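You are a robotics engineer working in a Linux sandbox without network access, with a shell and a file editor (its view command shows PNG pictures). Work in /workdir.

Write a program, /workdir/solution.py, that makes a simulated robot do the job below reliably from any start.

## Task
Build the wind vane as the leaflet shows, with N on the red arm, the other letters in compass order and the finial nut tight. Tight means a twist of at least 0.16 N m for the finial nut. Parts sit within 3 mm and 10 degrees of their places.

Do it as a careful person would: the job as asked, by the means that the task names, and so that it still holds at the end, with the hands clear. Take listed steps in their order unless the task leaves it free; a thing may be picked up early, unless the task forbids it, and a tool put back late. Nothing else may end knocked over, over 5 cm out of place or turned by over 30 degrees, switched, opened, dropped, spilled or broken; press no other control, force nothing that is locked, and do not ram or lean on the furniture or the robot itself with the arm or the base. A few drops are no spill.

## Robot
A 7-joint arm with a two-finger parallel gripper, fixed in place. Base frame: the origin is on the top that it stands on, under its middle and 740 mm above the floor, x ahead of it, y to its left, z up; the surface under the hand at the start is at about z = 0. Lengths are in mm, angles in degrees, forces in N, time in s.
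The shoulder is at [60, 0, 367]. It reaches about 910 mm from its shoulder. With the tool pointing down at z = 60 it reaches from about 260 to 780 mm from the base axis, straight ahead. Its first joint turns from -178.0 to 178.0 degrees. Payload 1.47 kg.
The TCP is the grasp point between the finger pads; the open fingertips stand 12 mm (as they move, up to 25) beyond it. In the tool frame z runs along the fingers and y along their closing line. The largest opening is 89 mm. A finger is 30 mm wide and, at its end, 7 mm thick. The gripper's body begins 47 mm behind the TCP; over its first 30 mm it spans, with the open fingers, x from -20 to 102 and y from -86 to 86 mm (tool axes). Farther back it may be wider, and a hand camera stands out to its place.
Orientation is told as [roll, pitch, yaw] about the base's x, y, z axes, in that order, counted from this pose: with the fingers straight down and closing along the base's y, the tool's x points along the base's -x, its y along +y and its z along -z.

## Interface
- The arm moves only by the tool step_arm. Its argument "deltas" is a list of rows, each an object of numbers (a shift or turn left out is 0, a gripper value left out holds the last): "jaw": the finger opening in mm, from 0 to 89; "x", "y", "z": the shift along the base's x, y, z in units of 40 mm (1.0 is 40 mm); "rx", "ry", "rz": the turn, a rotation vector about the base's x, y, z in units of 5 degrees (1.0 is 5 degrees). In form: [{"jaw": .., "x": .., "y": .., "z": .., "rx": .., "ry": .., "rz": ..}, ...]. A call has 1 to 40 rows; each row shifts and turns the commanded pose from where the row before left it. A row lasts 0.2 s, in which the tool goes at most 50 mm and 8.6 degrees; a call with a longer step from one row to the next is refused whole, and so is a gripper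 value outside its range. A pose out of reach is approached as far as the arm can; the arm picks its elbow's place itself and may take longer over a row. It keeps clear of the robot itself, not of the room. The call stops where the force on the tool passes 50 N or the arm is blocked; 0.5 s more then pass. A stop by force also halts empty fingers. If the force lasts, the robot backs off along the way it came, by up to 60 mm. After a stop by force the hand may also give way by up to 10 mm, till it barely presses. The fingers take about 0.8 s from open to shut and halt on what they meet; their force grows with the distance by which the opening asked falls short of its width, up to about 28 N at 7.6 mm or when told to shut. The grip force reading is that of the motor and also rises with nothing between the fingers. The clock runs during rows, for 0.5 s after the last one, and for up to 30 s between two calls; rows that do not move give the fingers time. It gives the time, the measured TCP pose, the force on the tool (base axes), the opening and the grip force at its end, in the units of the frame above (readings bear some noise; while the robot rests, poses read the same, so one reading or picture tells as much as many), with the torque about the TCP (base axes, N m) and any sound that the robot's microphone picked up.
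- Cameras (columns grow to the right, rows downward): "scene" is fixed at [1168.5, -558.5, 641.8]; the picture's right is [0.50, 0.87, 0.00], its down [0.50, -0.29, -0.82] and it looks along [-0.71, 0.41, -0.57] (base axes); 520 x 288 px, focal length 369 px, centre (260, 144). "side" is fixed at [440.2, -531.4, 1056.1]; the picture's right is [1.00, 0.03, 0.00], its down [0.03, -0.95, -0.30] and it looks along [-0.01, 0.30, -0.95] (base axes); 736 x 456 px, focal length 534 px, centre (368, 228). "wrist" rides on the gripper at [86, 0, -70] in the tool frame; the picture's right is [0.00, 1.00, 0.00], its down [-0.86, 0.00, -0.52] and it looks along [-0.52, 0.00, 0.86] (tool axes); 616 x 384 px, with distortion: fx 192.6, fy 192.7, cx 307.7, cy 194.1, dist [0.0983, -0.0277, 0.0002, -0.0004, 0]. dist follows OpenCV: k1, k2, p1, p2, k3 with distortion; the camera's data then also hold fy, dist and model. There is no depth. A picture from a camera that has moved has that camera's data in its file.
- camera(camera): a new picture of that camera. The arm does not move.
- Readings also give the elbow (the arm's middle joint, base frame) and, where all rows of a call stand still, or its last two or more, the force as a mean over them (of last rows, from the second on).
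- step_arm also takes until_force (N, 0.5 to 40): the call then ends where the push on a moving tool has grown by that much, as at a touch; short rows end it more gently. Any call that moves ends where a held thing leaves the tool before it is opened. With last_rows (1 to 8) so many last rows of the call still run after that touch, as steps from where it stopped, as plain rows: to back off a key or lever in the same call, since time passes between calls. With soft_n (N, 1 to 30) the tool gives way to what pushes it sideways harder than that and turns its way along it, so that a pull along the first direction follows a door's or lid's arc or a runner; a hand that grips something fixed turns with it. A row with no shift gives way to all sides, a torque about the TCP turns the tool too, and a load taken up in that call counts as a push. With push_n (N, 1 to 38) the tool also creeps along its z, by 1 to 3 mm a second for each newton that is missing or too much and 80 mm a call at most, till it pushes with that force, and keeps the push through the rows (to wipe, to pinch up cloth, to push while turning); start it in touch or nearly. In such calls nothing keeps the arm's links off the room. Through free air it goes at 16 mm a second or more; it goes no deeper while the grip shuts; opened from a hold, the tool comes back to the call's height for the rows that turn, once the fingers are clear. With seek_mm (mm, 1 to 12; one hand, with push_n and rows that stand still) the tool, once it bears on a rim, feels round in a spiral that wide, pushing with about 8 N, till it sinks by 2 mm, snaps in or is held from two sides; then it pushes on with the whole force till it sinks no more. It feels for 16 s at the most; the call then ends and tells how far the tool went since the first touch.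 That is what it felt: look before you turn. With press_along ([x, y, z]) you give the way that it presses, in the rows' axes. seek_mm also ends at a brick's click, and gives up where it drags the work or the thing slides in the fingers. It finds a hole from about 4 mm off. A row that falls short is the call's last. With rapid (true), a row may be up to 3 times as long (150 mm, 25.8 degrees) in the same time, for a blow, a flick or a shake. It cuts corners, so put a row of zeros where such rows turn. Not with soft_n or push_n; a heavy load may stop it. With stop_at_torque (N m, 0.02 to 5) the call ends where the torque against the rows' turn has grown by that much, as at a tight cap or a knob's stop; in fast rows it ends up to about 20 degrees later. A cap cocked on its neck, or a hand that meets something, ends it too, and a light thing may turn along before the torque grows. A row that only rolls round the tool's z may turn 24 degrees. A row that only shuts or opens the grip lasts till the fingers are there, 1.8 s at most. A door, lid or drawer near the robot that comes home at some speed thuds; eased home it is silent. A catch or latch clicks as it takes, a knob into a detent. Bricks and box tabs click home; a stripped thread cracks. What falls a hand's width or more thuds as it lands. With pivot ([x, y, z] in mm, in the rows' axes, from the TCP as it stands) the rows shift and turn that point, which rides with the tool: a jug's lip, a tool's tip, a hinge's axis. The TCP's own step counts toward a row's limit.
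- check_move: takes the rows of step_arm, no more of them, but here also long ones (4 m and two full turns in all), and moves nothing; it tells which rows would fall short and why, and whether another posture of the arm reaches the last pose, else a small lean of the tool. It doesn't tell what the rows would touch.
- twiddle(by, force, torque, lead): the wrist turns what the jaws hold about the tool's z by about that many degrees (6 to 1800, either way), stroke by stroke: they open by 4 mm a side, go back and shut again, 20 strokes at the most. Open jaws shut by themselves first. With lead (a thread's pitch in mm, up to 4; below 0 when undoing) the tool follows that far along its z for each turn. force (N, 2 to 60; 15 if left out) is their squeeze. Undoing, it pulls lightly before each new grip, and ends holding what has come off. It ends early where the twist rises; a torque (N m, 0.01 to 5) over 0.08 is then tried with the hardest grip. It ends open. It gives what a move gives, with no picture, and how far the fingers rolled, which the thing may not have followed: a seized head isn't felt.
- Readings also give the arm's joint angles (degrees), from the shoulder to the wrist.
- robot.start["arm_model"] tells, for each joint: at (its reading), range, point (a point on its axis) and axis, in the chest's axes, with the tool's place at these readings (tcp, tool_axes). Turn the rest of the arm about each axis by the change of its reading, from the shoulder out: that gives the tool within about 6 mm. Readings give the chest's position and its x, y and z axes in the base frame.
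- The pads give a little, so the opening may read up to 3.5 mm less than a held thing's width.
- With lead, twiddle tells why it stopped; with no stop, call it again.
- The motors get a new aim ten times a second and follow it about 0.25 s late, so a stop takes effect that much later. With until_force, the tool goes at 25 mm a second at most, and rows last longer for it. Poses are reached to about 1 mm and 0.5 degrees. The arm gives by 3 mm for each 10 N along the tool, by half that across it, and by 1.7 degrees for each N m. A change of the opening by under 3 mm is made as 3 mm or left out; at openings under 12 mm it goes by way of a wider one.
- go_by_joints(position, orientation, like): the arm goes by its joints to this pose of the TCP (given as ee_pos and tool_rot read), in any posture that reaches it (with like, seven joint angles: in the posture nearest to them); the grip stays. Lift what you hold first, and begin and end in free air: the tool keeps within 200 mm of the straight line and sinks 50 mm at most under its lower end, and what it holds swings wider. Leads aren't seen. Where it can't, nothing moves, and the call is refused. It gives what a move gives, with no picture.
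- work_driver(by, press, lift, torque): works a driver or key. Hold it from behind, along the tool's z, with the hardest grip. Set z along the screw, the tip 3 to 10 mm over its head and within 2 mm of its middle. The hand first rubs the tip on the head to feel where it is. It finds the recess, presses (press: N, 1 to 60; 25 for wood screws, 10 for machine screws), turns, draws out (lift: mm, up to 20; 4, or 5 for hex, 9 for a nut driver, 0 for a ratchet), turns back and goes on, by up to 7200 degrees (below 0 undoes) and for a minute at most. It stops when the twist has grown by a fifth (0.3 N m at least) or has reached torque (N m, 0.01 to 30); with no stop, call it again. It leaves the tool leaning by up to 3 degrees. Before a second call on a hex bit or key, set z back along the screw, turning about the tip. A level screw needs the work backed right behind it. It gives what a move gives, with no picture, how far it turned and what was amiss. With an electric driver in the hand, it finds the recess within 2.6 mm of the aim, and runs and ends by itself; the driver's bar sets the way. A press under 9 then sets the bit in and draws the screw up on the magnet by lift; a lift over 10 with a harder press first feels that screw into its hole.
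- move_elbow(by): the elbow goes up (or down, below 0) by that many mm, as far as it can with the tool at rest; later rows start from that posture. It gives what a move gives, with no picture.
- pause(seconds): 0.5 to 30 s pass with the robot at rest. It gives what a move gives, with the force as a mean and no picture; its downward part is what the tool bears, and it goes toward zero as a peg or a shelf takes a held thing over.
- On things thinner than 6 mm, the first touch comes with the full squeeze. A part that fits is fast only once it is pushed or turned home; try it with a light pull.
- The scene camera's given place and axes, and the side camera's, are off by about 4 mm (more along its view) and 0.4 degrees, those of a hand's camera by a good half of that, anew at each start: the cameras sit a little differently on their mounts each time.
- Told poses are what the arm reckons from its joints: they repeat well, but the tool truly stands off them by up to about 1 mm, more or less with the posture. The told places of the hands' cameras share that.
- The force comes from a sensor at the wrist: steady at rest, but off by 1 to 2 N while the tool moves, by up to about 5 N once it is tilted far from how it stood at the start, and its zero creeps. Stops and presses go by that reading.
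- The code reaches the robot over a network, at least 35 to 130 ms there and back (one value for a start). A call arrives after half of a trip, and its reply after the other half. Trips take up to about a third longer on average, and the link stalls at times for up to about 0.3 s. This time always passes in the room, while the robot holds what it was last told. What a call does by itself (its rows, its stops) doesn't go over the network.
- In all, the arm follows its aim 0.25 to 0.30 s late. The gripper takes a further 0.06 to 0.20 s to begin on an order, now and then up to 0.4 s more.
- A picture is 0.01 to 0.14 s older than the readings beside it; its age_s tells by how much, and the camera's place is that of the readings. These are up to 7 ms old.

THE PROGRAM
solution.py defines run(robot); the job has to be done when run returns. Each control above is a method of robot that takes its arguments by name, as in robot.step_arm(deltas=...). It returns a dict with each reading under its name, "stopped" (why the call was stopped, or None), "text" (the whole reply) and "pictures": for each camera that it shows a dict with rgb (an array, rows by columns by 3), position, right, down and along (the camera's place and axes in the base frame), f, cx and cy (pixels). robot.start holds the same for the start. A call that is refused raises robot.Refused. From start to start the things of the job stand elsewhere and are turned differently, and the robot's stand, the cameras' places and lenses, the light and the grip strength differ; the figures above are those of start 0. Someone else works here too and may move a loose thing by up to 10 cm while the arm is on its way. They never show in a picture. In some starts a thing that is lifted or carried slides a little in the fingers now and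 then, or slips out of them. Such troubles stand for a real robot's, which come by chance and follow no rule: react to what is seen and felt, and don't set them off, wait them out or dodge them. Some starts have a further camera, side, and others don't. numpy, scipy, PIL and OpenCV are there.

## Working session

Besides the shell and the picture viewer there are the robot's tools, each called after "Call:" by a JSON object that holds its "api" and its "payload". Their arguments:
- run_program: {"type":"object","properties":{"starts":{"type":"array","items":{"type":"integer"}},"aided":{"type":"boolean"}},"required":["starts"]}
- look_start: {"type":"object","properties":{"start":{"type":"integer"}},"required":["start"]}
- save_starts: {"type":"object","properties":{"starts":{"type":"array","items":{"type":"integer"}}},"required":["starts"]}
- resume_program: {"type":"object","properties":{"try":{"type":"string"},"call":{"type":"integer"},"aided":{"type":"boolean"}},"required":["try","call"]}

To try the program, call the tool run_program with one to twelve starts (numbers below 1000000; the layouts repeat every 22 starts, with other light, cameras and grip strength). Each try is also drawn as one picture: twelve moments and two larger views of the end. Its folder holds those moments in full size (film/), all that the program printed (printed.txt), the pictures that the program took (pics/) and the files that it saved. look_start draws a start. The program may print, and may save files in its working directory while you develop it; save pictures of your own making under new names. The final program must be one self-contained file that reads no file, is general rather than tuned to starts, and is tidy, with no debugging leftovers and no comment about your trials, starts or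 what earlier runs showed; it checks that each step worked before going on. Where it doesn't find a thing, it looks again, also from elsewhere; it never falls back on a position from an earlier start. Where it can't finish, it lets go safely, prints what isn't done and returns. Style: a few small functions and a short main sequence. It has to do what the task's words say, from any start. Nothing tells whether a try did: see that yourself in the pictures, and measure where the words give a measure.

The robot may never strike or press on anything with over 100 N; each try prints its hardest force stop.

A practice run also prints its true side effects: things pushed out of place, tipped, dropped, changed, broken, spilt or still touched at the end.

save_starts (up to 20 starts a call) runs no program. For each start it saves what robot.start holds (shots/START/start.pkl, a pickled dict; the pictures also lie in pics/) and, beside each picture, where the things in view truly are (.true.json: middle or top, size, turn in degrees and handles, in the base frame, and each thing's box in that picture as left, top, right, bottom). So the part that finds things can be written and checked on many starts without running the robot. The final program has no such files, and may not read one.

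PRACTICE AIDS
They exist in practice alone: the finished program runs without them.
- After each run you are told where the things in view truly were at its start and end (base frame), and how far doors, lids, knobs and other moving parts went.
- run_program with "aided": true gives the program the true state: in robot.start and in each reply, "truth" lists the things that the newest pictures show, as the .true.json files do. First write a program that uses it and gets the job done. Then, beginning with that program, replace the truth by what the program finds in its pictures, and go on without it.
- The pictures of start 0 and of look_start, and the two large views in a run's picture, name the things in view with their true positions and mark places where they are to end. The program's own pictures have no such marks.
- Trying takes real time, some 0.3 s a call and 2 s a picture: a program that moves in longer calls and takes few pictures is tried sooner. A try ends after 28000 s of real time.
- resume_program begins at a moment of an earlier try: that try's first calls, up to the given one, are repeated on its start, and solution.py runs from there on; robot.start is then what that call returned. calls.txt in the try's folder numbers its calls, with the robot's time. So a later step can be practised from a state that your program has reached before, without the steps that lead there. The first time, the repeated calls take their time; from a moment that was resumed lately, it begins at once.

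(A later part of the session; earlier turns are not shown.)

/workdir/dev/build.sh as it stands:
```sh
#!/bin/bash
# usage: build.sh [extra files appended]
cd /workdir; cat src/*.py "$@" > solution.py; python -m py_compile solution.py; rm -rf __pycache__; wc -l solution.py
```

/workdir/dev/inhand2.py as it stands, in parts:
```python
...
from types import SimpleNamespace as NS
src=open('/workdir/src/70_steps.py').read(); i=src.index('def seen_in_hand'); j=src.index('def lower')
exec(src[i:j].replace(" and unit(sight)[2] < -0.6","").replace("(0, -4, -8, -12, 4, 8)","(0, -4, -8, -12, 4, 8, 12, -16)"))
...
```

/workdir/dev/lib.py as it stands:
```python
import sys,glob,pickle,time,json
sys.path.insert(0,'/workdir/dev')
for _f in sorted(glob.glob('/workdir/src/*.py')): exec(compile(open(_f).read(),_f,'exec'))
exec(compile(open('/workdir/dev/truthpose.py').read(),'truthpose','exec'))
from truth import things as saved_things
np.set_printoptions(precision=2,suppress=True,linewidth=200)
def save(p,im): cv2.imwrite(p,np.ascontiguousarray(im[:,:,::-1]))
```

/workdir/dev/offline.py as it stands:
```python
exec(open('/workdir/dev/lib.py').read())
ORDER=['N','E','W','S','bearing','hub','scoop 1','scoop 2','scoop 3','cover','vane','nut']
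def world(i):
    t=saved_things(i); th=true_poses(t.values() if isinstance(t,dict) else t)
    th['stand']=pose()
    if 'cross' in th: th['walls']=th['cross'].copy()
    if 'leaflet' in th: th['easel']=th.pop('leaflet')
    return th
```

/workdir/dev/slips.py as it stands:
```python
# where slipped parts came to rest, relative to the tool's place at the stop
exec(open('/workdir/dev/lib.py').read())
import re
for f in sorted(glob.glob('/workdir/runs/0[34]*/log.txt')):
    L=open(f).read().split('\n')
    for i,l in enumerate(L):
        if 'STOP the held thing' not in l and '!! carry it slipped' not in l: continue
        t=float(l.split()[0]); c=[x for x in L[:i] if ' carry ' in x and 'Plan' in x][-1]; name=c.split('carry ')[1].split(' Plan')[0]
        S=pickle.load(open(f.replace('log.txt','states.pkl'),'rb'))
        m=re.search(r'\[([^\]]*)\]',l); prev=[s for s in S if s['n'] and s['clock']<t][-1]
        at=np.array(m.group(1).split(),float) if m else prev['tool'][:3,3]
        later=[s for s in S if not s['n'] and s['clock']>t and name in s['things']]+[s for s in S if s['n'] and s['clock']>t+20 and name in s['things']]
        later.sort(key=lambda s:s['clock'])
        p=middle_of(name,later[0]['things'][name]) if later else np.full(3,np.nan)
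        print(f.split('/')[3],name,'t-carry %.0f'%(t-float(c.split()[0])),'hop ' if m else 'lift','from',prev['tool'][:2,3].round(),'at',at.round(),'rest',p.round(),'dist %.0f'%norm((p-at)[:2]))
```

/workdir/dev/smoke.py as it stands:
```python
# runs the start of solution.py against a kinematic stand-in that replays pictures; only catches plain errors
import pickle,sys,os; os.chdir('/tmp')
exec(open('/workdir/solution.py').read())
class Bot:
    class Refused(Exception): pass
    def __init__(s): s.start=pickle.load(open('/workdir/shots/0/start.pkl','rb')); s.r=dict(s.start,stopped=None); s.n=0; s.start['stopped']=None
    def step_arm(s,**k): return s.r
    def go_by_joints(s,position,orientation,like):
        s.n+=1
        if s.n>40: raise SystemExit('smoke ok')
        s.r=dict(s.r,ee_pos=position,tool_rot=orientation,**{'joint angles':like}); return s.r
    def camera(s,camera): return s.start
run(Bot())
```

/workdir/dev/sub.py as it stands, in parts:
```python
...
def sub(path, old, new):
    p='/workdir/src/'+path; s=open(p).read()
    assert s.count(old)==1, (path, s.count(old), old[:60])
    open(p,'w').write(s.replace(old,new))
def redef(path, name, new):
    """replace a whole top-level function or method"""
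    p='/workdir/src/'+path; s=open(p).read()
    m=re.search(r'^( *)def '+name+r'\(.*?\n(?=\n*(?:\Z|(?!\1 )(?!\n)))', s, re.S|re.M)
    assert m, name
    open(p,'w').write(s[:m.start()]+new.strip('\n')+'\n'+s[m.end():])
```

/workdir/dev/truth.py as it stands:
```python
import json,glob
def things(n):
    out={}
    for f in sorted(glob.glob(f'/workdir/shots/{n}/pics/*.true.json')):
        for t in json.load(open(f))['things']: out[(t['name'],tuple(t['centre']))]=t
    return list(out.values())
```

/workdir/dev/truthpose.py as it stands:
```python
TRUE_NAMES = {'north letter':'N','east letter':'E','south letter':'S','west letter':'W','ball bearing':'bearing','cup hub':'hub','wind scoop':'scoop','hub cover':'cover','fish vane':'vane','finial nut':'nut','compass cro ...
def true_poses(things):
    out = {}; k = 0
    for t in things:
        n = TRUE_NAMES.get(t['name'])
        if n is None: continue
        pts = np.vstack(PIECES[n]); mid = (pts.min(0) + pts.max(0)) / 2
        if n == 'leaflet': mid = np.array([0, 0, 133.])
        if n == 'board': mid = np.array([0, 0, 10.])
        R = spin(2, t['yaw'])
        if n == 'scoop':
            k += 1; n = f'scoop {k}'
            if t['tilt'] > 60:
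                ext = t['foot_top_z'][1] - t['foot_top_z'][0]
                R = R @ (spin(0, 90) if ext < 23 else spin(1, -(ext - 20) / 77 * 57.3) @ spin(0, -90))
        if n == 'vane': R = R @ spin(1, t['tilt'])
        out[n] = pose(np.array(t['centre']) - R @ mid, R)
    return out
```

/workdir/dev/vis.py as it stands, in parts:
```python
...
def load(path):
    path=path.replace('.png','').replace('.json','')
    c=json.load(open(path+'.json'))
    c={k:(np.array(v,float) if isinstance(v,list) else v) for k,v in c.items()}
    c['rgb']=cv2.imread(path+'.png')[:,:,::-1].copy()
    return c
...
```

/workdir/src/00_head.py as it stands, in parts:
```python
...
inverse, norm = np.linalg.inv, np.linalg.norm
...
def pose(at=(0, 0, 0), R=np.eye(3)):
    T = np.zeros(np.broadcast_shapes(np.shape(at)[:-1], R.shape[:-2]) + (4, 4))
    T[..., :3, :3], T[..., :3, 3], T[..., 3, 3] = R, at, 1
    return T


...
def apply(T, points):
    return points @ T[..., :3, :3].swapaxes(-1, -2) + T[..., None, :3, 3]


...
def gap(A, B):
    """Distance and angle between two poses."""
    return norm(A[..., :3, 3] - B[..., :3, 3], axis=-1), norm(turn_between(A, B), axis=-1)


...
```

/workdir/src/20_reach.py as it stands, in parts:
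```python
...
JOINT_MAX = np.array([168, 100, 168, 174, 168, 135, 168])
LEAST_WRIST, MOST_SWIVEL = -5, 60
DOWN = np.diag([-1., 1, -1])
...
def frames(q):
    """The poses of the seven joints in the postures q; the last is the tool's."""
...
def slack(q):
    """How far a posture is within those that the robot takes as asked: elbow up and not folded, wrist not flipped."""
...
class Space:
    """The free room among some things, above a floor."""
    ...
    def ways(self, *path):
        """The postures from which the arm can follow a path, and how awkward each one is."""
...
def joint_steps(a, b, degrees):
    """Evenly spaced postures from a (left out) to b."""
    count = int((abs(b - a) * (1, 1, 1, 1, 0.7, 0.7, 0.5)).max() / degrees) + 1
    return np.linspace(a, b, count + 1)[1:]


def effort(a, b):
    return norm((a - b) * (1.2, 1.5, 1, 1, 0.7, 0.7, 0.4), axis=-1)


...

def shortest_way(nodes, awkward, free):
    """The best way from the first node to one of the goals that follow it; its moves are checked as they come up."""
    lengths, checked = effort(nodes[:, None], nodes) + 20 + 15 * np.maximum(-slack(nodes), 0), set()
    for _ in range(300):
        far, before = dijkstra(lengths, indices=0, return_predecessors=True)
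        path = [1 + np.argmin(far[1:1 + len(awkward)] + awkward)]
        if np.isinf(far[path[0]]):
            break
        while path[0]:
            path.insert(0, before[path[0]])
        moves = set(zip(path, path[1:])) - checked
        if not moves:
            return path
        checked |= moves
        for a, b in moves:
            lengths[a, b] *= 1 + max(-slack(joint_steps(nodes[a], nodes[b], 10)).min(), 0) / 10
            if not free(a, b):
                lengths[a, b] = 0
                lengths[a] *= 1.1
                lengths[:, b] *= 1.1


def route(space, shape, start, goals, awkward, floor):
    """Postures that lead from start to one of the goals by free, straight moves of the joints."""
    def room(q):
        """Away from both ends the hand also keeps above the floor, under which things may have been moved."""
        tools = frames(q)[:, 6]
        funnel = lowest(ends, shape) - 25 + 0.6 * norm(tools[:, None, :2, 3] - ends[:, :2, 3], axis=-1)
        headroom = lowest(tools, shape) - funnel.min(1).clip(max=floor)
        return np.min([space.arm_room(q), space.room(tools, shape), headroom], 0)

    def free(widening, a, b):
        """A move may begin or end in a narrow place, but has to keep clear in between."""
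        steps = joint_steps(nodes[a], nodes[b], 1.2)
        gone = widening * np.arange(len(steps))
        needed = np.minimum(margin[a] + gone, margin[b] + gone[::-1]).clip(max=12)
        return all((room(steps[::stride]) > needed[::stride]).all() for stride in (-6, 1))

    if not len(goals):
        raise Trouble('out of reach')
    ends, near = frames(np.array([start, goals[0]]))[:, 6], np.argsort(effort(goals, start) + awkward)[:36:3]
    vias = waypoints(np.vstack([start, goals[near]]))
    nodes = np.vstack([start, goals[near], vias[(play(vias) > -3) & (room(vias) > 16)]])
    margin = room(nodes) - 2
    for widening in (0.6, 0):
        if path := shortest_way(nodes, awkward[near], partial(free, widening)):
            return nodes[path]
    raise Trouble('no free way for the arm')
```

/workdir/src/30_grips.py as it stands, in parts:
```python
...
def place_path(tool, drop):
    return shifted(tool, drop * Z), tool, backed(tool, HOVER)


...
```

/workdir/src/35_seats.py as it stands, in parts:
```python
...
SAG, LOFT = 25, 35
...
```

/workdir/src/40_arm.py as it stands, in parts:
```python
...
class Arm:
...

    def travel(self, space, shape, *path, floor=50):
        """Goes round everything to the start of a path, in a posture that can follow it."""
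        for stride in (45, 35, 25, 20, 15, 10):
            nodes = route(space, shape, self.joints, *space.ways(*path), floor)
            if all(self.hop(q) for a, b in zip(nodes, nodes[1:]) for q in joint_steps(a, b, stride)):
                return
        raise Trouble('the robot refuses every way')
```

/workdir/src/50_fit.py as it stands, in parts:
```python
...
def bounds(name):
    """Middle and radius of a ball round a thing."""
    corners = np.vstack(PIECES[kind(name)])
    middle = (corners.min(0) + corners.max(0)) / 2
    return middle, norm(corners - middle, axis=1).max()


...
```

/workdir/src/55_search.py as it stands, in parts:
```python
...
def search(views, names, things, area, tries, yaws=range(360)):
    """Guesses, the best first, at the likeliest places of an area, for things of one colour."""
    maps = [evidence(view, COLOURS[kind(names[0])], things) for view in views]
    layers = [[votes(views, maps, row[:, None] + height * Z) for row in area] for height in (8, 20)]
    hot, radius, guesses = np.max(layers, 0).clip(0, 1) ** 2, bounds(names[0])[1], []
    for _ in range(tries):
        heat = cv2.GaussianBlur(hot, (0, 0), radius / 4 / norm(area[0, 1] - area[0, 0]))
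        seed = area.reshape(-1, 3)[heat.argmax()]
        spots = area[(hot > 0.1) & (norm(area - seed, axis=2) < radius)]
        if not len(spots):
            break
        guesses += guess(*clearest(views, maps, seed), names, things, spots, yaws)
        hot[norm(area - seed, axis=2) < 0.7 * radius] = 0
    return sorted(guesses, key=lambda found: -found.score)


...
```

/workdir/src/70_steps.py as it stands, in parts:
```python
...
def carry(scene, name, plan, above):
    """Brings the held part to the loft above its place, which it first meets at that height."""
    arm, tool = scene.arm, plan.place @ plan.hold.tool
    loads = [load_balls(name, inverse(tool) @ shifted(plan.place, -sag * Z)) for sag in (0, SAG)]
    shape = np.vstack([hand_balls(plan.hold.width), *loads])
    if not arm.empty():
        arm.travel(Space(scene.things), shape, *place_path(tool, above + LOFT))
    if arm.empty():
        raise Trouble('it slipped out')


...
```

```bash
cd /workdir; cat dev/routes_make.py | head -40; cat > dev/heights.py <<'EOF'
exec(open('/workdir/dev/offline.py').read())
P=[p for p in pickle.load(open(f'/workdir/dev/routes{sys.argv[1]}.pkl','rb')) if 'back' not in p[0]]
rows=[]
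for tag,th,shape,q,G,ga in P:
    sp=Space(th); t=time.time()
    try: n=route(sp,shape,q,G,ga,50)
    except Trouble: print('fail',tag); continue
    h=np.vstack([n[0]]+[joint_steps(a,b,3) for a,b in zip(n,n[1:])]); T=frames(h)[:,6]; p=(T@pose(20*Z))[:,:3,3]
    c=apply(inverse(th['cross']),p); r=norm(p[:,:2],axis=1)
    rows.append((p[:,2].max(),p[:,2].max()-max(p[0,2],p[-1,2]),p[:,2].mean(),r.max()-max(r[0],r[-1]),c[:,1].min(),norm(np.diff(p,axis=0),axis=1).sum(),sum(len(joint_steps(a,b,45)) for a,b in zip(n,n[1:])),time.time()-t))
rows=np.array(rows); print(len(rows))
for k,name in enumerate('top excess meanz r_excess south length hops time'.split()): print(name,np.percentile(rows[:,k],[2,25,50,75,90,98]).round(1),'mean %.1f'%rows[:,k].mean())
EOF
python -c "
import pickle;P=pickle.load(open('/workdir/dev/routes0.pkl','rb'));print([p[0] for p in P[:12]])"; OMP_NUM_THREADS=1 python dev/heights.py 0
```

```text
exec(open('/workdir/dev/offline.py').read())
P=[]
def add(th,name,p,above):
    path=pick_path(Space(without(th,name)),name,p.hold,on_top(name,th[name]))
    Q,awk=Space(th).ways(*path); tool=p.place@p.hold.tool
    loads=[load_balls(name,inverse(tool)@shifted(p.place,-s*Z)) for s in (0,SAG)]
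    G,ga=Space(without(th,name)).ways(*place_path(tool,above+LOFT))
    for k in np.argsort(awk+RANDOM.random(len(awk))*80)[:2]:
        q=Q[k][None]
        for A,B in zip(path,path[1:]):
            for g in between(A,B,20,10): q=track(q,g)
        P.append((f'{i} {name} carry',without(th,name),np.vstack([hand_balls(p.hold.width),*loads]),q[0],G,ga))
    P.append((f'{i} {name} back',dict(th),hand_balls(p.hold.opening),G[RANDOM.integers(len(G))],Q,awk))
for i in range(int(sys.argv[1]),22,2):
    th=world(i)
    if 'cross' not in th: continue
    for name in ORDER:
        if name not in th: continue
        for k in range(3):
            if p:=direct_plan(th,name): add(th,name,p,3 if name in('nut','bearing') else entry(name)); break
            p=staging_plan(th,name) or staging_plan(th,name,staging_plan)
            if not p: print(i,name,'NONE'); break
            add(th,name,p,0); th[name]=p.end
        s=seats(th,name); th[name]=s[np.argmin(gap(s,p.place)[0])] if p else s[0]
pickle.dump(P,open(f'/workdir/dev/routes{sys.argv[1]}.pkl','wb'))
['0 N carry', '0 N carry', '0 N back', '0 E carry', '0 E carry', '0 E back', '0 W carry', '0 W carry', '0 W back', '0 S carry', '0 S carry', '0 S back']
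fail 6 W carry
289
top [130.5 185.1 205.6 238.4 273.4 417.6] mean 215.8
excess [  0.   30.   70.7 120.  161.4 297.8] mean 81.5
meanz [102.3 134.4 148.2 165.6 198.7 248.8] mean 155.8
r_excess [  0.    0.    3.9  44.   83.1 130.5] mean 27.3
south [-342.8 -173.7  -77.5   -0.    12.5   84.7] mean -93.4
length [ 222.9  354.4  445.   611.1  843.4 1138.3] mean 516.1
hops [2.  3.  4.  4.  5.  6.2] mean 3.5
time [0.2 0.3 0.4 0.5 0.8 2.1] mean 0.5
```

```bash
cd /workdir; cp src/20_reach.py /tmp/20_reach_prev.py; cp src/40_arm.py /tmp/40_arm_prev.py; cat > /tmp/e4.py <<'EOF'
exec(open('/workdir/dev/sub.py').read())
redef('20_reach.py','shortest_way','''def shortest_way(nodes, awkward, free, peril):
    """The best way from the first node to one of the goals that follow it; its moves are checked as they come up."""
    def cost(length, risk):
        return (length + 20) * (1 + risk) + 15 * np.maximum(-slack(nodes), 0)

    lengths, checked = cost(effort(nodes[:, None], nodes), (peril(nodes)[:, None] + peril(nodes)) / 2), set()
    for _ in range(300):
        far, before = dijkstra(lengths, indices=0, return_predecessors=True)
        path = [1 + np.argmin(far[1:1 + len(awkward)] + awkward)]
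        if np.isinf(far[path[0]]):
            break
        while path[0]:
            path.insert(0, before[path[0]])
        moves = set(zip(path, path[1:])) - checked
        if not moves:
            return path
        checked |= moves
        for a, b in moves:
            steps = joint_steps(nodes[a], nodes[b], 10)
            lengths[a, b] *= (1 + peril(steps).mean()) / (1 + peril(nodes[[a, b]]).mean())
            lengths[a, b] *= 1 + max(-slack(steps).min(), 0) / 10
            if not free(a, b):
                lengths[a, b] = 0
                lengths[a] *= 1.1
                lengths[:, b] *= 1.1
''')
sub('20_reach.py','def route(space, shape, start, goals, awkward, floor):','def route(space, shape, start, goals, awkward, floor, peril=harmless):')
sub('20_reach.py','''    for widening in (0.6, 0):
        if path := shortest_way(nodes, awkward[near], partial(free, widening)):''','''    for widening, risk in ((0.6, peril), (0.6, harmless), (0, harmless)):
        if path := shortest_way(nodes, awkward[near], partial(free, widening), risk):''')
sub('20_reach.py','def effort(a, b):','''def harmless(q):
    return np.zeros(len(q))


def effort(a, b):''')
EOF
python /tmp/e4.py; cat > dev/heights.py <<'EOF'
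exec(open('/workdir/dev/offline.py').read())
P=[p for p in pickle.load(open(f'/workdir/dev/routes{sys.argv[1]}.pkl','rb')) if 'back' not in p[0]]
kz,kr=map(float,sys.argv[2:4])
def peril(cross,q):
    at=(frames(q)[:,6]@pose(20*Z))[:,:3,3]
    beyond=np.maximum(norm(at[:,:2],axis=1)-720,0)+np.maximum(-100-apply(inverse(cross),at)[:,1],0)
    return np.maximum(at[:,2]-120,0)/kz+beyond/kr
rows=[]
for tag,th,shape,q,G,ga in P:
    sp=Space(th); t=time.time()
    try: n=route(sp,shape,q,G,ga,50,partial(peril,th['cross']))
    except Trouble: print('fail',tag); continue
    h=np.vstack([n[0]]+[joint_steps(a,b,3) for a,b in zip(n,n[1:])]); T=frames(h)[:,6]; p=(T@pose(20*Z))[:,:3,3]
    c=apply(inverse(th['cross']),p); r=norm(p[:,:2],axis=1)
    H=np.vstack([joint_steps(a,b,45) for a,b in zip(n,n[1:])])
    rows.append((p[:,2].max(),p[:,2].max()-max(p[0,2],p[-1,2]),p[:,2].mean(),r.max()-max(r[0],r[-1],720),c[:,1].min(),norm(np.diff(p,axis=0),axis=1).sum(),len(H),time.time()-t,slack(H).min()))
rows=np.array(rows); print(len(rows),sys.argv)
for k,name in enumerate('top excess meanz r_excess south length hops time slack'.split()): print(name,np.percentile(rows[:,k],[2,10,25,50,75,90,98]).round(1),'mean %.1f'%rows[:,k].mean())
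EOF
export OMP_NUM_THREADS=1; (python dev/heights.py 0 100 50 > /tmp/h1.txt) & (python dev/heights.py 0 1e9 1e9 > /tmp/h2.txt); wait; cat /tmp/h2.txt /tmp/h1.txt
```

```text
fail 6 W carry
289 ['dev/heights.py', '0', '1e9', '1e9']
top [130.5 153.  185.1 205.6 238.4 273.4 417.6] mean 215.8
excess [  0.    0.8  30.   70.7 120.  161.4 297.8] mean 81.5
meanz [102.3 120.5 134.4 148.2 165.6 198.7 248.8] mean 155.8
r_excess [-295.6 -250.2 -183.3 -127.4    0.    27.5   90.1] mean -107.3
south [-342.8 -223.7 -173.7  -77.5   -0.    12.5   84.7] mean -93.4
length [ 222.9  296.5  354.4  445.   611.1  843.4 1138.3] mean 516.1
hops [2.  2.  3.  4.  4.  5.  6.2] mean 3.5
time [0.1 0.2 0.3 0.4 0.5 0.8 2.1] mean 0.5
slack [-0.2  2.4  7.4 15.  21.1 30.  38.4] mean 15.4
290 ['dev/heights.py', '0', '100', '50']
top [115.5 130.6 142.  188.  205.6 227.8 241.9] mean 178.1
excess [  0.    0.3  12.4  44.3  65.4  95.7 137.8] mean 43.9
meanz [ 95.3 107.5 118.3 132.9 152.9 168.  186.7] mean 135.7
r_excess [-320.4 -264.5 -203.7 -139.9    0.     0.4    9.7] mean -123.4
south [-215.8 -182.1 -146.3  -83.8   -0.    13.    94. ] mean -74.4
length [168.6 265.2 322.  419.2 566.5 700.  928.1] mean 454.2
hops [2. 2. 3. 4. 5. 5. 7.] mean 3.9
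time [0.2 0.2 0.4 0.5 0.9 1.9 9.1] mean 1.1
slack [-2.7  1.   4.3 12.  20.7 30.1 39.8] mean 13.7
```

```bash
cd /workdir; python - <<'EOF'
exec(open('/workdir/dev/lib.py').read())
H=[h for f in glob.glob('/workdir/runs/030_*/hops.pkl') for h in pickle.load(open(f,'rb'))]
print(len(H),H[0] if not isinstance(H[0],dict) else H[0].keys())
rows=[]
for q0,asked,reached,dt,stop in H:
    if reached is None or stop or abs(np.subtract(asked,reached)).max()>10: continue
    d=gap(frames(np.array(q0))[6],frames(np.array(reached))[6])[0]
    rows.append((abs(np.subtract(reached,q0)).max(),d,dt))
rows=np.array(rows)
for lo,hi in ((0,50),(50,100),(100,150),(150,200),(200,300),(300,400),(400,700)):
    r=rows[(rows[:,1]>=lo)&(rows[:,1]<hi)]
    if len(r): print(lo,hi,len(r),'deg %.0f'%np.median(r[:,0]),'dt',np.percentile(r[:,2],[10,50,90]),'v %.0f'%np.median(r[:,1]/(r[:,2]-.7)))
EOF
```

```text
1312 (array([  87.5,  -35.9,  -57.9,  115.1,  -29.9,   86.5, -142.7]), array([  47.89,  -24.5 ,  -14.29,  118.75,  -38.19,   97.08, -118.68]), array([  46.6,  -24.3,  -13.4,  118.7,  -37.8,   96.7, -119.3]), 2.4, None)
0 50 433 deg 0 dt [0.8  0.8  1.48] v 0
50 100 105 deg 39 dt [1.4  1.8  2.46] v 71
100 150 116 deg 41 dt [1.5  1.85 2.4 ] v 111
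150 200 105 deg 40 dt [1.5 1.9 2.4] v 152
200 300 147 deg 44 dt [1.6 1.9 2.4] v 202
300 400 47 deg 44 dt [1.56 2.1  2.9 ] v 233
400 700 29 deg 41 dt [1.58 2.   2.52] v 391
```

```bash
cd /workdir; cat > /tmp/e5.py <<'EOF'
exec(open('/workdir/dev/sub.py').read())
redef('20_reach.py','shortest_way','''def shortest_way(nodes, awkward, free, peril):
    """The best way from the first node to one of the goals that follow it; its moves are checked as they come up."""
    risk, checked = 1 + (peril(nodes)[:, None] + peril(nodes)) / 2, set()
    lengths = risk * (effort(nodes[:, None], nodes) + 20 + 15 * np.maximum(-slack(nodes), 0))
    for _ in range(300):
        far, before = dijkstra(lengths, indices=0, return_predecessors=True)
        path = [1 + np.argmin(far[1:1 + len(awkward)] + awkward)]
        if np.isinf(far[path[0]]):
            break
        while path[0]:
            path.insert(0, before[path[0]])
        moves = set(zip(path, path[1:])) - checked
        if not moves:
            return path
        checked |= moves
        for a, b in moves:
            steps = joint_steps(nodes[a], nodes[b], 10)
            lengths[a, b] *= (1 + peril(steps).mean()) / risk[a, b] * (1 + max(-slack(steps).min(), 0) / 10)
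            if not free(a, b):
                lengths[a, b] = 0
                lengths[a] *= 1.1
                lengths[:, b] *= 1.1
''')
sub('20_reach.py','''def harmless(q):
    return np.zeros(len(q))
''','''def no_peril(q):
    return np.zeros(len(q))


def peril_of_fall(cross, q):
    """How badly a held part would fare if it fell in the postures q: from high up, far out or near the bench's edge."""
    at = (frames(q)[:, 6] @ pose(20 * Z))[:, :3, 3]
    beyond = np.maximum(norm(at[:, :2], axis=1) - 720, 0) + np.maximum(-100 - apply(inverse(cross), at)[:, 1], 0)
    return np.maximum(at[:, 2] - 120, 0) / 100 + beyond / 50
''')
sub('20_reach.py','floor, peril=harmless):','floor, peril=no_peril):')
sub('20_reach.py','((0.6, peril), (0.6, harmless), (0, harmless))','dict.fromkeys([(0.6, peril), (0.6, no_peril), (0, no_peril)])')
sub('40_arm.py','''def travel(self, space, shape, *path, floor=50):''','''def travel(self, space, shape, *path, floor=50, peril=no_peril):''')
sub('40_arm.py','*space.ways(*path), floor)','*space.ways(*path), floor, peril)')
sub('70_steps.py','''        arm.travel(Space(scene.things), shape, *place_path(tool, above + LOFT))
''','''        arm.travel(Space(scene.things), shape, *place_path(tool, above + LOFT),
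                   peril=partial(peril_of_fall, scene.things['cross']))
''')
sub('55_search.py','''    hot, radius, guesses = np.max(layers, 0).clip(0, 1) ** 2, bounds(names[0])[1], []
''','''    hot = np.max(layers, 0).clip(0, 1) ** 2 * (norm(area, axis=2) < FARTHEST)
    radius, guesses = bounds(names[0])[1], []
''')
sub('20_reach.py','LEAST_WRIST, MOST_SWIVEL = -5, 60','LEAST_WRIST, MOST_SWIVEL, FARTHEST = -5, 60, 1000')
EOF
python /tmp/e5.py; python - <<'EOF'
s=open('/workdir/dev/heights.py').read()
i=s.index('kz,kr');j=s.index('rows=[]')
open('/workdir/dev/heights.py','w').write((s[:i]+s[j:]).replace('partial(peril,','partial(peril_of_fall,'))
EOF
export OMP_NUM_THREADS=1; (timeout 560 python dev/heights.py 0 > /tmp/h1.txt) & (timeout 560 python dev/heights.py 1 > /tmp/h2.txt); wait; cat /tmp/h1.txt /tmp/h2.txt; grep -nE '^.{121,}$' src/*.py
```

```text
290 ['dev/heights.py', '0']
top [115.5 130.6 141.8 183.9 204.  227.8 241.9] mean 177.6
excess [  0.    0.3  12.   44.5  65.   90.  141. ] mean 43.4
meanz [ 95.3 107.5 118.3 132.6 152.5 168.  188. ] mean 135.5
r_excess [-320.4 -264.5 -203.7 -139.9    0.     0.4    9.7] mean -123.3
south [-216.4 -182.1 -146.3  -84.4   -0.    13.2   94. ] mean -74.8
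length [168.6 265.2 322.  419.2 560.3 700.  928.1] mean 456.3
hops [2. 2. 3. 4. 5. 5. 7.] mean 3.9
time [0.2 0.2 0.3 0.5 0.9 2.  8.1] mean 1.1
slack [-1.6  1.2  4.4 12.  20.7 30.1 39.8] mean 13.7
fail 17 cover carry
264 ['dev/heights.py', '1']
top [117.2 130.7 142.4 176.6 201.4 231.4 261.3] mean 179.8
excess [  0.    0.    8.2  45.   61.3  89.8 147.8] mean 45.9
meanz [ 95.  106.6 116.9 134.7 148.5 162.  183.2] mean 135.3
r_excess [-357.  -279.2 -210.5 -109.6    0.     0.    15.6] mean -121.4
south [-224.  -180.1 -143.6  -88.3   -0.    28.7  105. ] mean -75.4
length [192.7 255.2 318.9 397.4 520.9 680.6 955.1] mean 442.7
hops [2. 2. 3. 4. 4. 5. 6.] mean 3.7
time [0.2 0.2 0.3 0.5 0.9 1.8 4.8] mean 0.9
slack [-3.3  0.3  4.5 13.6 22.5 32.8 39.2] mean 14.8
```

```bash
cd /workdir; for r in 115 117 123 126 127 120; do echo "== $r"; grep -n -E '!! (grip|inspect|confirm|carry|feel_on|slide_on|line_up)' runs/041_start$r/log.txt | cut -c1-120; done; grep -n -B45 '!! confirm' runs/041_start123/log.txt | cut -c1-170 | tail -60
```

```text
== 115
111:  321    !! carry it slipped out
112:  321   !! slide_on it slipped out
258:  643   !! grip the jaws missed it
264:  663   !! inspect it is not where it was
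== 117
390:  864   !! grip the jaws missed it
396:  882   !! inspect it is not where it was
== 123
257:  565     !! confirm it does not sit on its seat
386:  799   !! grip it is not where it was
== 126
668: 1429   !! grip it is not where it was
674: 1443   !! inspect it is not where it was
== 127
175:  446   !! inspect it is not where it was
== 120
285:  652   !! inspect it is not where it was
212-  483      . [-0.2 -0.1 -4. ] [550.6 164.5 179.3] F [-0.7 -0.3 -0.1] 13.3
213-  484      . [ 0.   0.1 -4. ] [550.9 164.7 179. ] F [-2.7 -0.8  7.5] 13.3
214-  486      . [-0.3 -0.1 -0.9] [551.  164.8 179. ] F [-3.8 -1.1  9.7] 13.6
215-  487      . [-0.5 -0.1 -0.9] [551.  164.8 179. ] F [-3.6 -1.1  9.6] 13.6
216-  489      . [-0.5 -0.1 -0.9] [550.9 164.7 178.9] F [-3.4 -0.4 10.8] 13.3
217-  490      . [-0.4  0.  -0.9] [550.9 164.8 178.9] F [-2.9 -1.2 12.3] 13.6
218-  491      . [-0.4 -0.1 -0.9] [550.8 164.7 178.9] F [-2.4 -0.6 13.4] 13.3
219-  493      . [-0.3 -0.  -0.9] [550.8 164.8 178.9] F [-3.3 -0.9 15.4] 13.6
220-  494      . [-0.4 -0.1 -0.9] [550.8 164.8 178.9] F [-3.2 -0.9 15.4] 13.6
221-  496      . [-0.4 -0.1 -0.9] [550.8 164.9 178.8] F [-3.1 -2.  17. ] 13.6
222-  497      . [-0.4 -0.2 -0.9] [550.6 164.7 178.5] F [-2.5 -1.3 18.1] 13.6
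223-  498      . [-0.3 -0.1 -0.9] [550.6 164.8 178.3] F [-3.2 -1.5 19.9] 13.6
224-  500      . [-0.4 -0.2 -0.9] [550.6 164.8 178.3] F [-3.2 -1.5 19.8] 13.6
225-  501      . [-0.4 -0.2 -0.9] [550.5 164.7 178.1] F [-2.7 -0.9 21.3] 13.6
226-  503      . [-0.3 -0.1 -0.9] [550.6 164.7 178.1] F [-3.3 -1.  22.9] 13.9
227-  504      . [-0.4 -0.1 -0.9] [550.6 164.8 178. ] F [-2.4 -1.9 23. ] 13.9
228-  506      . [-0.3 -0.2 -0.9] [550.  165.1 175.4] F [ 0.9  1.  16.7] 8.5
229-  508      . [ 0.2  0.2 -3.9] [550.1 165.1 174.7] F [-5.2 -1.9 26.3] 11.6
230-  509      . [-0.7 -0.2 -1. ] [550.1 165.1 174.6] F [-4.7 -1.3 26.6] 11.6
231-  510      . [-0.6 -0.1 -0.9] [550.2 165.8 173.6] F [-2.7 -0.9 25.6] 11.6
232-  512      . [-0.3 -0.1 -1.6] [550.2 166.  172.9] F [-1.8 -0.8 26.4] 11.6
233-  513      . [-0.2 -0.1 -1. ] [550.2 165.9 172.2] F [-0.4  0.2 25.8] 11.6
234-  514      . [ 0.   0.1 -1.1] [550.2 166.  171.8] F [-1.1 -0.1 27. ] 11.9
235-  516      . [-0.1  0.  -0.9] [550.2 166.  171.7] F [-1.6 -0.1 27.9] 11.9
236-  517      . [-0.2  0.  -0.9] [550.3 165.8 170.8] F [-1.6 -0.2 28.2] 11.9
237-  519      . [-0.2  0.  -1.3] [550.3 165.8 170.3] F [-3.1 -0.9 31.5] 11.9
238-  520      . [-0.4 -0.1 -0.9] [550.3 165.8 170.3] F [-3.2 -1.  31.5] 11.9
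239-  522      . [-0.4 -0.1 -0.9] [550.1 165.7 170.3] F [-1.7 -0.8 33. ] 11.9
240-  523      . [-0.2 -0.1 -0.9] [550.1 165.7 170.3] F [-2.7 -1.3 34.8] 12.2
241-  524      . [-0.3 -0.1 -0.9] [550.1 165.7 170.3] F [-2.5 -1.3 34.9] 12.2
242-  526      . [-0.3 -0.1 -0.9] [550.1 165.7 170.2] F [-3.7 -1.8 36.9] 12.2
243-  527      . [-0.5 -0.2 -0.9] [550.  165.6 170.2] F [-3.2 -1.1 38.1] 12.9
244-  528      . [-0.4 -0.1 -0.9] [550.  165.6 170.1] F [-4.3 -1.2 40.2] 12.9
245-  530      . [-0.6 -0.1 -0.9] [549.9 165.5 170.1] F [-1.6 -1.  39. ] 12.9
246-  531      . [-0.2 -0.1 -0.9] [549.9 165.5 170.1] F [-2.4 -1.2 41. ] 12.9
247-  533     STOP stopped in row 6: the held thing left the tool; the commanded pose is now the measured one [547.8 162.8 170.9] [-1.  -1.1  1.6] 13.9
248-  533     . [ 0.  0. 15.] [547.8 162.8 170.9] F [-1.  -1.1  1.6] 13.9
249-  537     confirm bearing
250-  545      -> look views[51, 52] 1s
251-  545      fit cross [51, 52] share 0.58 moved [-0.1 -0.   0.6] [ 0.1 -0.  -0.1] err[ 0.5 -0.3 -0.5][-0. -0.  0.]
252-  545      fit bearing [51, 52] share 0.10 moved [0.8 1.8 0. ] [-0.1  0.   0. ] err[  1.3   1.5 -86.4]0.0
253-  545      lose bearing
254-  565      -> look views[53, 54, 55] 1s
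255-  565      fit cross [53, 54, 55] share 0.54 moved [ 0.2  0.1 -0.2] [0.1 0.  0.2] err[ 0.6 -0.2 -0.7][ 0. -0.  0.]
256-  565      lose bearing
257:  565     !! confirm it does not sit on its seat
```

```bash
cd /workdir; sed -n '168,212p;257,330p' runs/041_start123/log.txt | cut -c1-150 | awk 'NR<=46 || NR%2==0 || !/ \. /'
```

```text
  410    fit hub [46, 47, 48] share 0.43 moved [-0.4  0.4  0.4] [-0.2  0.4 -1. ] err[ 1.1  0.1 -0.6][ 1. -1.]
  410    fit vane [46, 47, 48] share 0.52 moved [-0.6 -0.9 -0.5] [-0.5 -1.   0.3] err[-1.4 -0.8 -1. ][-0. -0. -0.]
  410   direct_plan bearing
  410   -> direct_plan Plan(Hold(w26 c13 skew0) lean 0 at [550.7 165.1 142.1] up [0. 0. 1.]) 1s
  410   grip bearing Hold(w26 c13 skew0)
  416    fit bearing [49] share 0.86 moved [-0.3  0.2 -0.9] [-0.  -0.2  0.4] err[ 0.6  0.  -1.2]0.0
  420    shut 25.5 F [-0.4 -0.2 -0.2] lean 0
  423   fit_bearing bearing Plan(Hold(w26 c13 skew0) lean 0 at [550.7 165.1 142.1] up [0. 0. 1.])
  423    carry bearing Plan(Hold(w26 c13 skew0) lean 0 at [550.7 165.1 142.1] up [0. 0. 1.]) 3
  429    INHAND bearing 50 lean 0 camup 0.0 nominal err[ 0.6  0.  -0.9]0.0 used err[ 0.8  0.  -1.2]1.0 w 25.5
  429    fit cross [50] share 0.55 moved [-0.1 -0.4 -0.2] [-0.   0.1  0.2] err[ 0.5 -0.3 -1.1][-0. -0.  0.]
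  433    . 0.0 [550.9 165.4 176.5] F [-0.4 -0.1 -0.2] 25.5
  433    press 3.5
  434     . [-0.1 -0.4 -0.8] [550.9 165.4 176.5] F [-0.3  0.  -0.3] 25.5
  435     . [-0.1 -0.4 -0.9] [550.9 163.9 175.4] F [-0.1 -0.2 -0.4] 25.5
  437     . [-0.1  0.3 -1.6] [550.5 164.6 173.8] F [-0.2 -0.5 -0.2] 25.2
  438     . [ 0.1 -0.1 -2.4] [551.2 165.1 171.2] F [ 0.1 -0.3 -0.3] 25.2
  440     . [-0.2 -0.3 -1.7] [550.9 164.2 170.5] F [-1.5 -0.3  2.6] 25.2
  441     . [-0.2 -0.  -1. ] [550.9 164.2 170.5] F [-2.4 -1.   4.9] 25.2
  444    . circle 1.0 [550.9 164.2 170.4] F [-2.4 -0.8  5.1] 25.2
  444    press 3.5
  448    . circle 1.7 [550.8 164.2 170.3] F [-2.2 -0.7  5. ] 25.2
  448    press 3.5
  451    . circle 2.4 [550.7 164.2 170.1] F [-0.8 -0.5  2.8] 25.2
  451    press 14
  453     . [-0.1 -0.1 -0.8] [550.7 164.2 170.1] F [-1.9 -0.9  4.9] 25.2
  454     . [-0.2 -0.1 -0.9] [550.7 164.3 170.1] F [-2.9 -1.4  6.9] 25.2
  456     . [-0.4 -0.2 -0.9] [550.7 164.2 170. ] F [-2.4 -0.6  8. ] 25.2
  457     . [-0.3 -0.1 -0.9] [550.7 164.2 170. ] F [-2.4 -0.7  7.9] 25.2
  458     . [-0.3 -0.1 -0.9] [550.9 164.5 169.7] F [-3.  -0.8  9.5] 25.2
  460     . [-0.4 -0.1 -0.9] [550.8 164.5 169.7] F [-3.1 -0.5 11.2] 25.2
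  461     . [-0.4 -0.1 -0.9] [550.8 164.5 169.6] F [-1.9 -0.9 10.7] 25.2
  462     . [-0.2 -0.1 -0.9] [550.8 164.5 169.4] F [-2.7 -1.3 12.3] 25.2
  464     . [-0.3 -0.2 -0.9] [550.8 164.5 169.3] F [-2.4 -0.7 13.8] 25.2
  465     . [-0.3 -0.1 -0.9] [550.7 164.5 169. ] F [-3.1 -1.3 15.4] 25.2
  465    release bearing Hold(w26 c13 skew0)
  469    press_bearing
  475     . 0.0 [551.3 164.2 193.3] F [-0.4 -0.4 -0.2] 13.6
  475     press 41
  476      . [-0.3  0.2 -0.8] [551.3 164.2 193.3] F [-0.2 -0.4 -0.2] 13.6
  477      . [-0.3  0.2 -0.9] [550.5 164.9 192. ] F [-0.3 -0.2 -0.2] 13.6
  479      . [ 0.1 -0.1 -2. ] [550.8 165.  190.1] F [ 0.  -0.8 -0.2] 13.6
  480      . [ 0.  -0.2 -2.8] [550.9 165.2 187. ] F [-0.2 -0.3  0.1] 13.6
  482      . [-0.1 -0.3 -4. ] [551.1 164.8 182.7] F [-0.1 -0.6 -0.1] 13.6
  483      . [-0.2 -0.1 -4. ] [550.6 164.5 179.3] F [-0.7 -0.3 -0.1] 13.3
  565     !! confirm it does not sit on its seat
  565    !! press_bearing it does not sit on its seat
  565   !! fit_bearing it does not sit on its seat
  579   -> look views[56, 57] 1s
  579   fit cross [56, 57] share 0.53 moved [ 0.1 -0.4  0.3] [-0.  -0.1 -0.2] err[ 0.7 -0.6 -0.3][ 0. -0.  0.]
  579  !! advance it does not sit on its seat
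  579  advance bearing
  579   find_on_cross bearing
  590    -> look views[58, 59] 1s
  590    fit cross [58, 59] share 0.52 moved [-0.3 -0.3  1.2] [-0.1  0.2  0.3] err[ 0.5 -0.9  0.9][ 0. -0.  0.]
  590   -> find_on_cross True 3s
  590   inspect bearing
  609    -> look views[60, 61, 62] 2s
  609   press_bearing
  615    . 0.0 [550.4 164.3 192.9] F [-0.3 -0.4  0. ] 12.9
  615    press 41
  617     . [ 0.1 -0.1 -0.8] [550.3 164.3 192.9] F [-0.4 -0.5 -0.1] 12.9
  619     . [-0.  -0.1 -1.8] [551.  163.5 189.6] F [-0.2 -0.3 -0.4] 12.9
  622     . [-0.  -0.1 -4. ] [550.7 163.  182.9] F [-0.5 -0.2 -0.1] 12.9
  625     . [ 0.1 -0.3 -4. ] [549.9 163.9 174.8] F [-0.5 -0.5 -0.4] 12.9
  628     . [-0.2 -0.1 -4. ] [551.1 165.2 171.3] F [-1.6  0.7  7.4] 13.3
  631     . [-0.2  0.1 -0.9] [551.5 165.6 170.9] F [-2.   0.7  9. ] 13.3
  634     . [-0.5  0.  -0.9] [551.5 165.7 170.9] F [-1.4  0.  11. ] 13.3
  636     . [-0.3  0.1 -0.9] [551.6 165.9 170.8] F [-2.9 -0.3 14.5] 13.3
  639     . [-0.5 -0.  -0.9] [551.5 165.9 170.8] F [-2.4 -0.7 17.1] 13.3
  642     . [-0.3 -0.1 -0.9] [551.5 166.  170.7] F [-3.4 -1.  18.9] 13.6
  645     . [-0.2 -0.1 -0.9] [551.4 166.  170.7] F [-2.5 -1.3 21.5] 13.6
  648     . [-0.3 -0.2 -0.9] [551.4 165.9 170.7] F [-2.2 -0.7 22.7] 13.6
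  651     . [-0.4 -0.1 -0.9] [551.1 165.4 169.8] F [-4.7 -2.3 26.2] 9.5
  654     . [-0.3 -0.3 -0.9] [551.  165.5 169.1] F [-2.8 -2.3 27. ] 9.5
  657     . [-0.2 -0.1 -0.9] [550.9 165.4 169.1] F [-2.8 -1.7 29.4] 9.5
  659     . [-0.3 -0.1 -0.9] [550.8 165.4 169.1] F [-2.3 -0.9 30.6] 9.5
  662     . [-0.4 -0.1 -0.9] [550.8 165.4 169. ] F [-3.2 -2.3 34.2] 9.5
  665     . [-0.4 -0.2 -0.9] [550.7 165.4 169. ] F [-2.9 -1.8 35.2] 9.5
  668     . [ 0.2  0.  -4. ] [549.9 165.5 159.1] F [ 1.3 -0.1 27.2] 9.5
  671     . [-0.1  0.  -2.4] [550.1 165.3 153.7] F [ 0.5 -0.8 27.7] 9.5
  673     . [ 0.1 -0.1 -4. ] [550.2 165.1 145.3] F [ 0.1  0.1 27.5] 9.5
  676     . [ 0.   0.1 -4. ] [550.2 165.1 137.8] F [ 0.3 -0.4 27.7] 9.5
  679     . [ 0.1  0.  -4. ] [550.1 165.3 128.6] F [-1.  -1.5 28.2] 9.5
  682     . [-0.  -0.1 -4. ] [550.1 165.1 121.3] F [-0.9 -0.3 27.6] 9.5
  685     . [-0.   0.1 -4. ] [550.3 165.1 112.9] F [-0.8 -0.1 27.8] 9.5
  688     . [ 0.1 -0.  -0.9] [550.3 165.1 110.9] F [-0.9  0.  27.8] 9.5
  690     . [-0.1  0.  -0.9] [550.1 165.1 109.6] F [ 0.  -0.7 27.7] 9.5
  694    STOP stopped in row 6: the held thing left the tool; the commanded pose is now the measured one [545.4 163.1 108.6] [ 0.8  0.7 -0.1] 12.9
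  697    . 0.0 [546.5 166.8 116.9] F [-0.3 -0.5  0.1] 12.2
  697    press 41
```

```bash
cd /workdir; dev/build.sh dev/truthpose.py dev/wrap.py; OMP_NUM_THREADS=1 python dev/smoke.py | tail -3; rm -rf runs/038_*/pics runs/039_*/pics
```

```text
1984 solution.pysmoke ok
```

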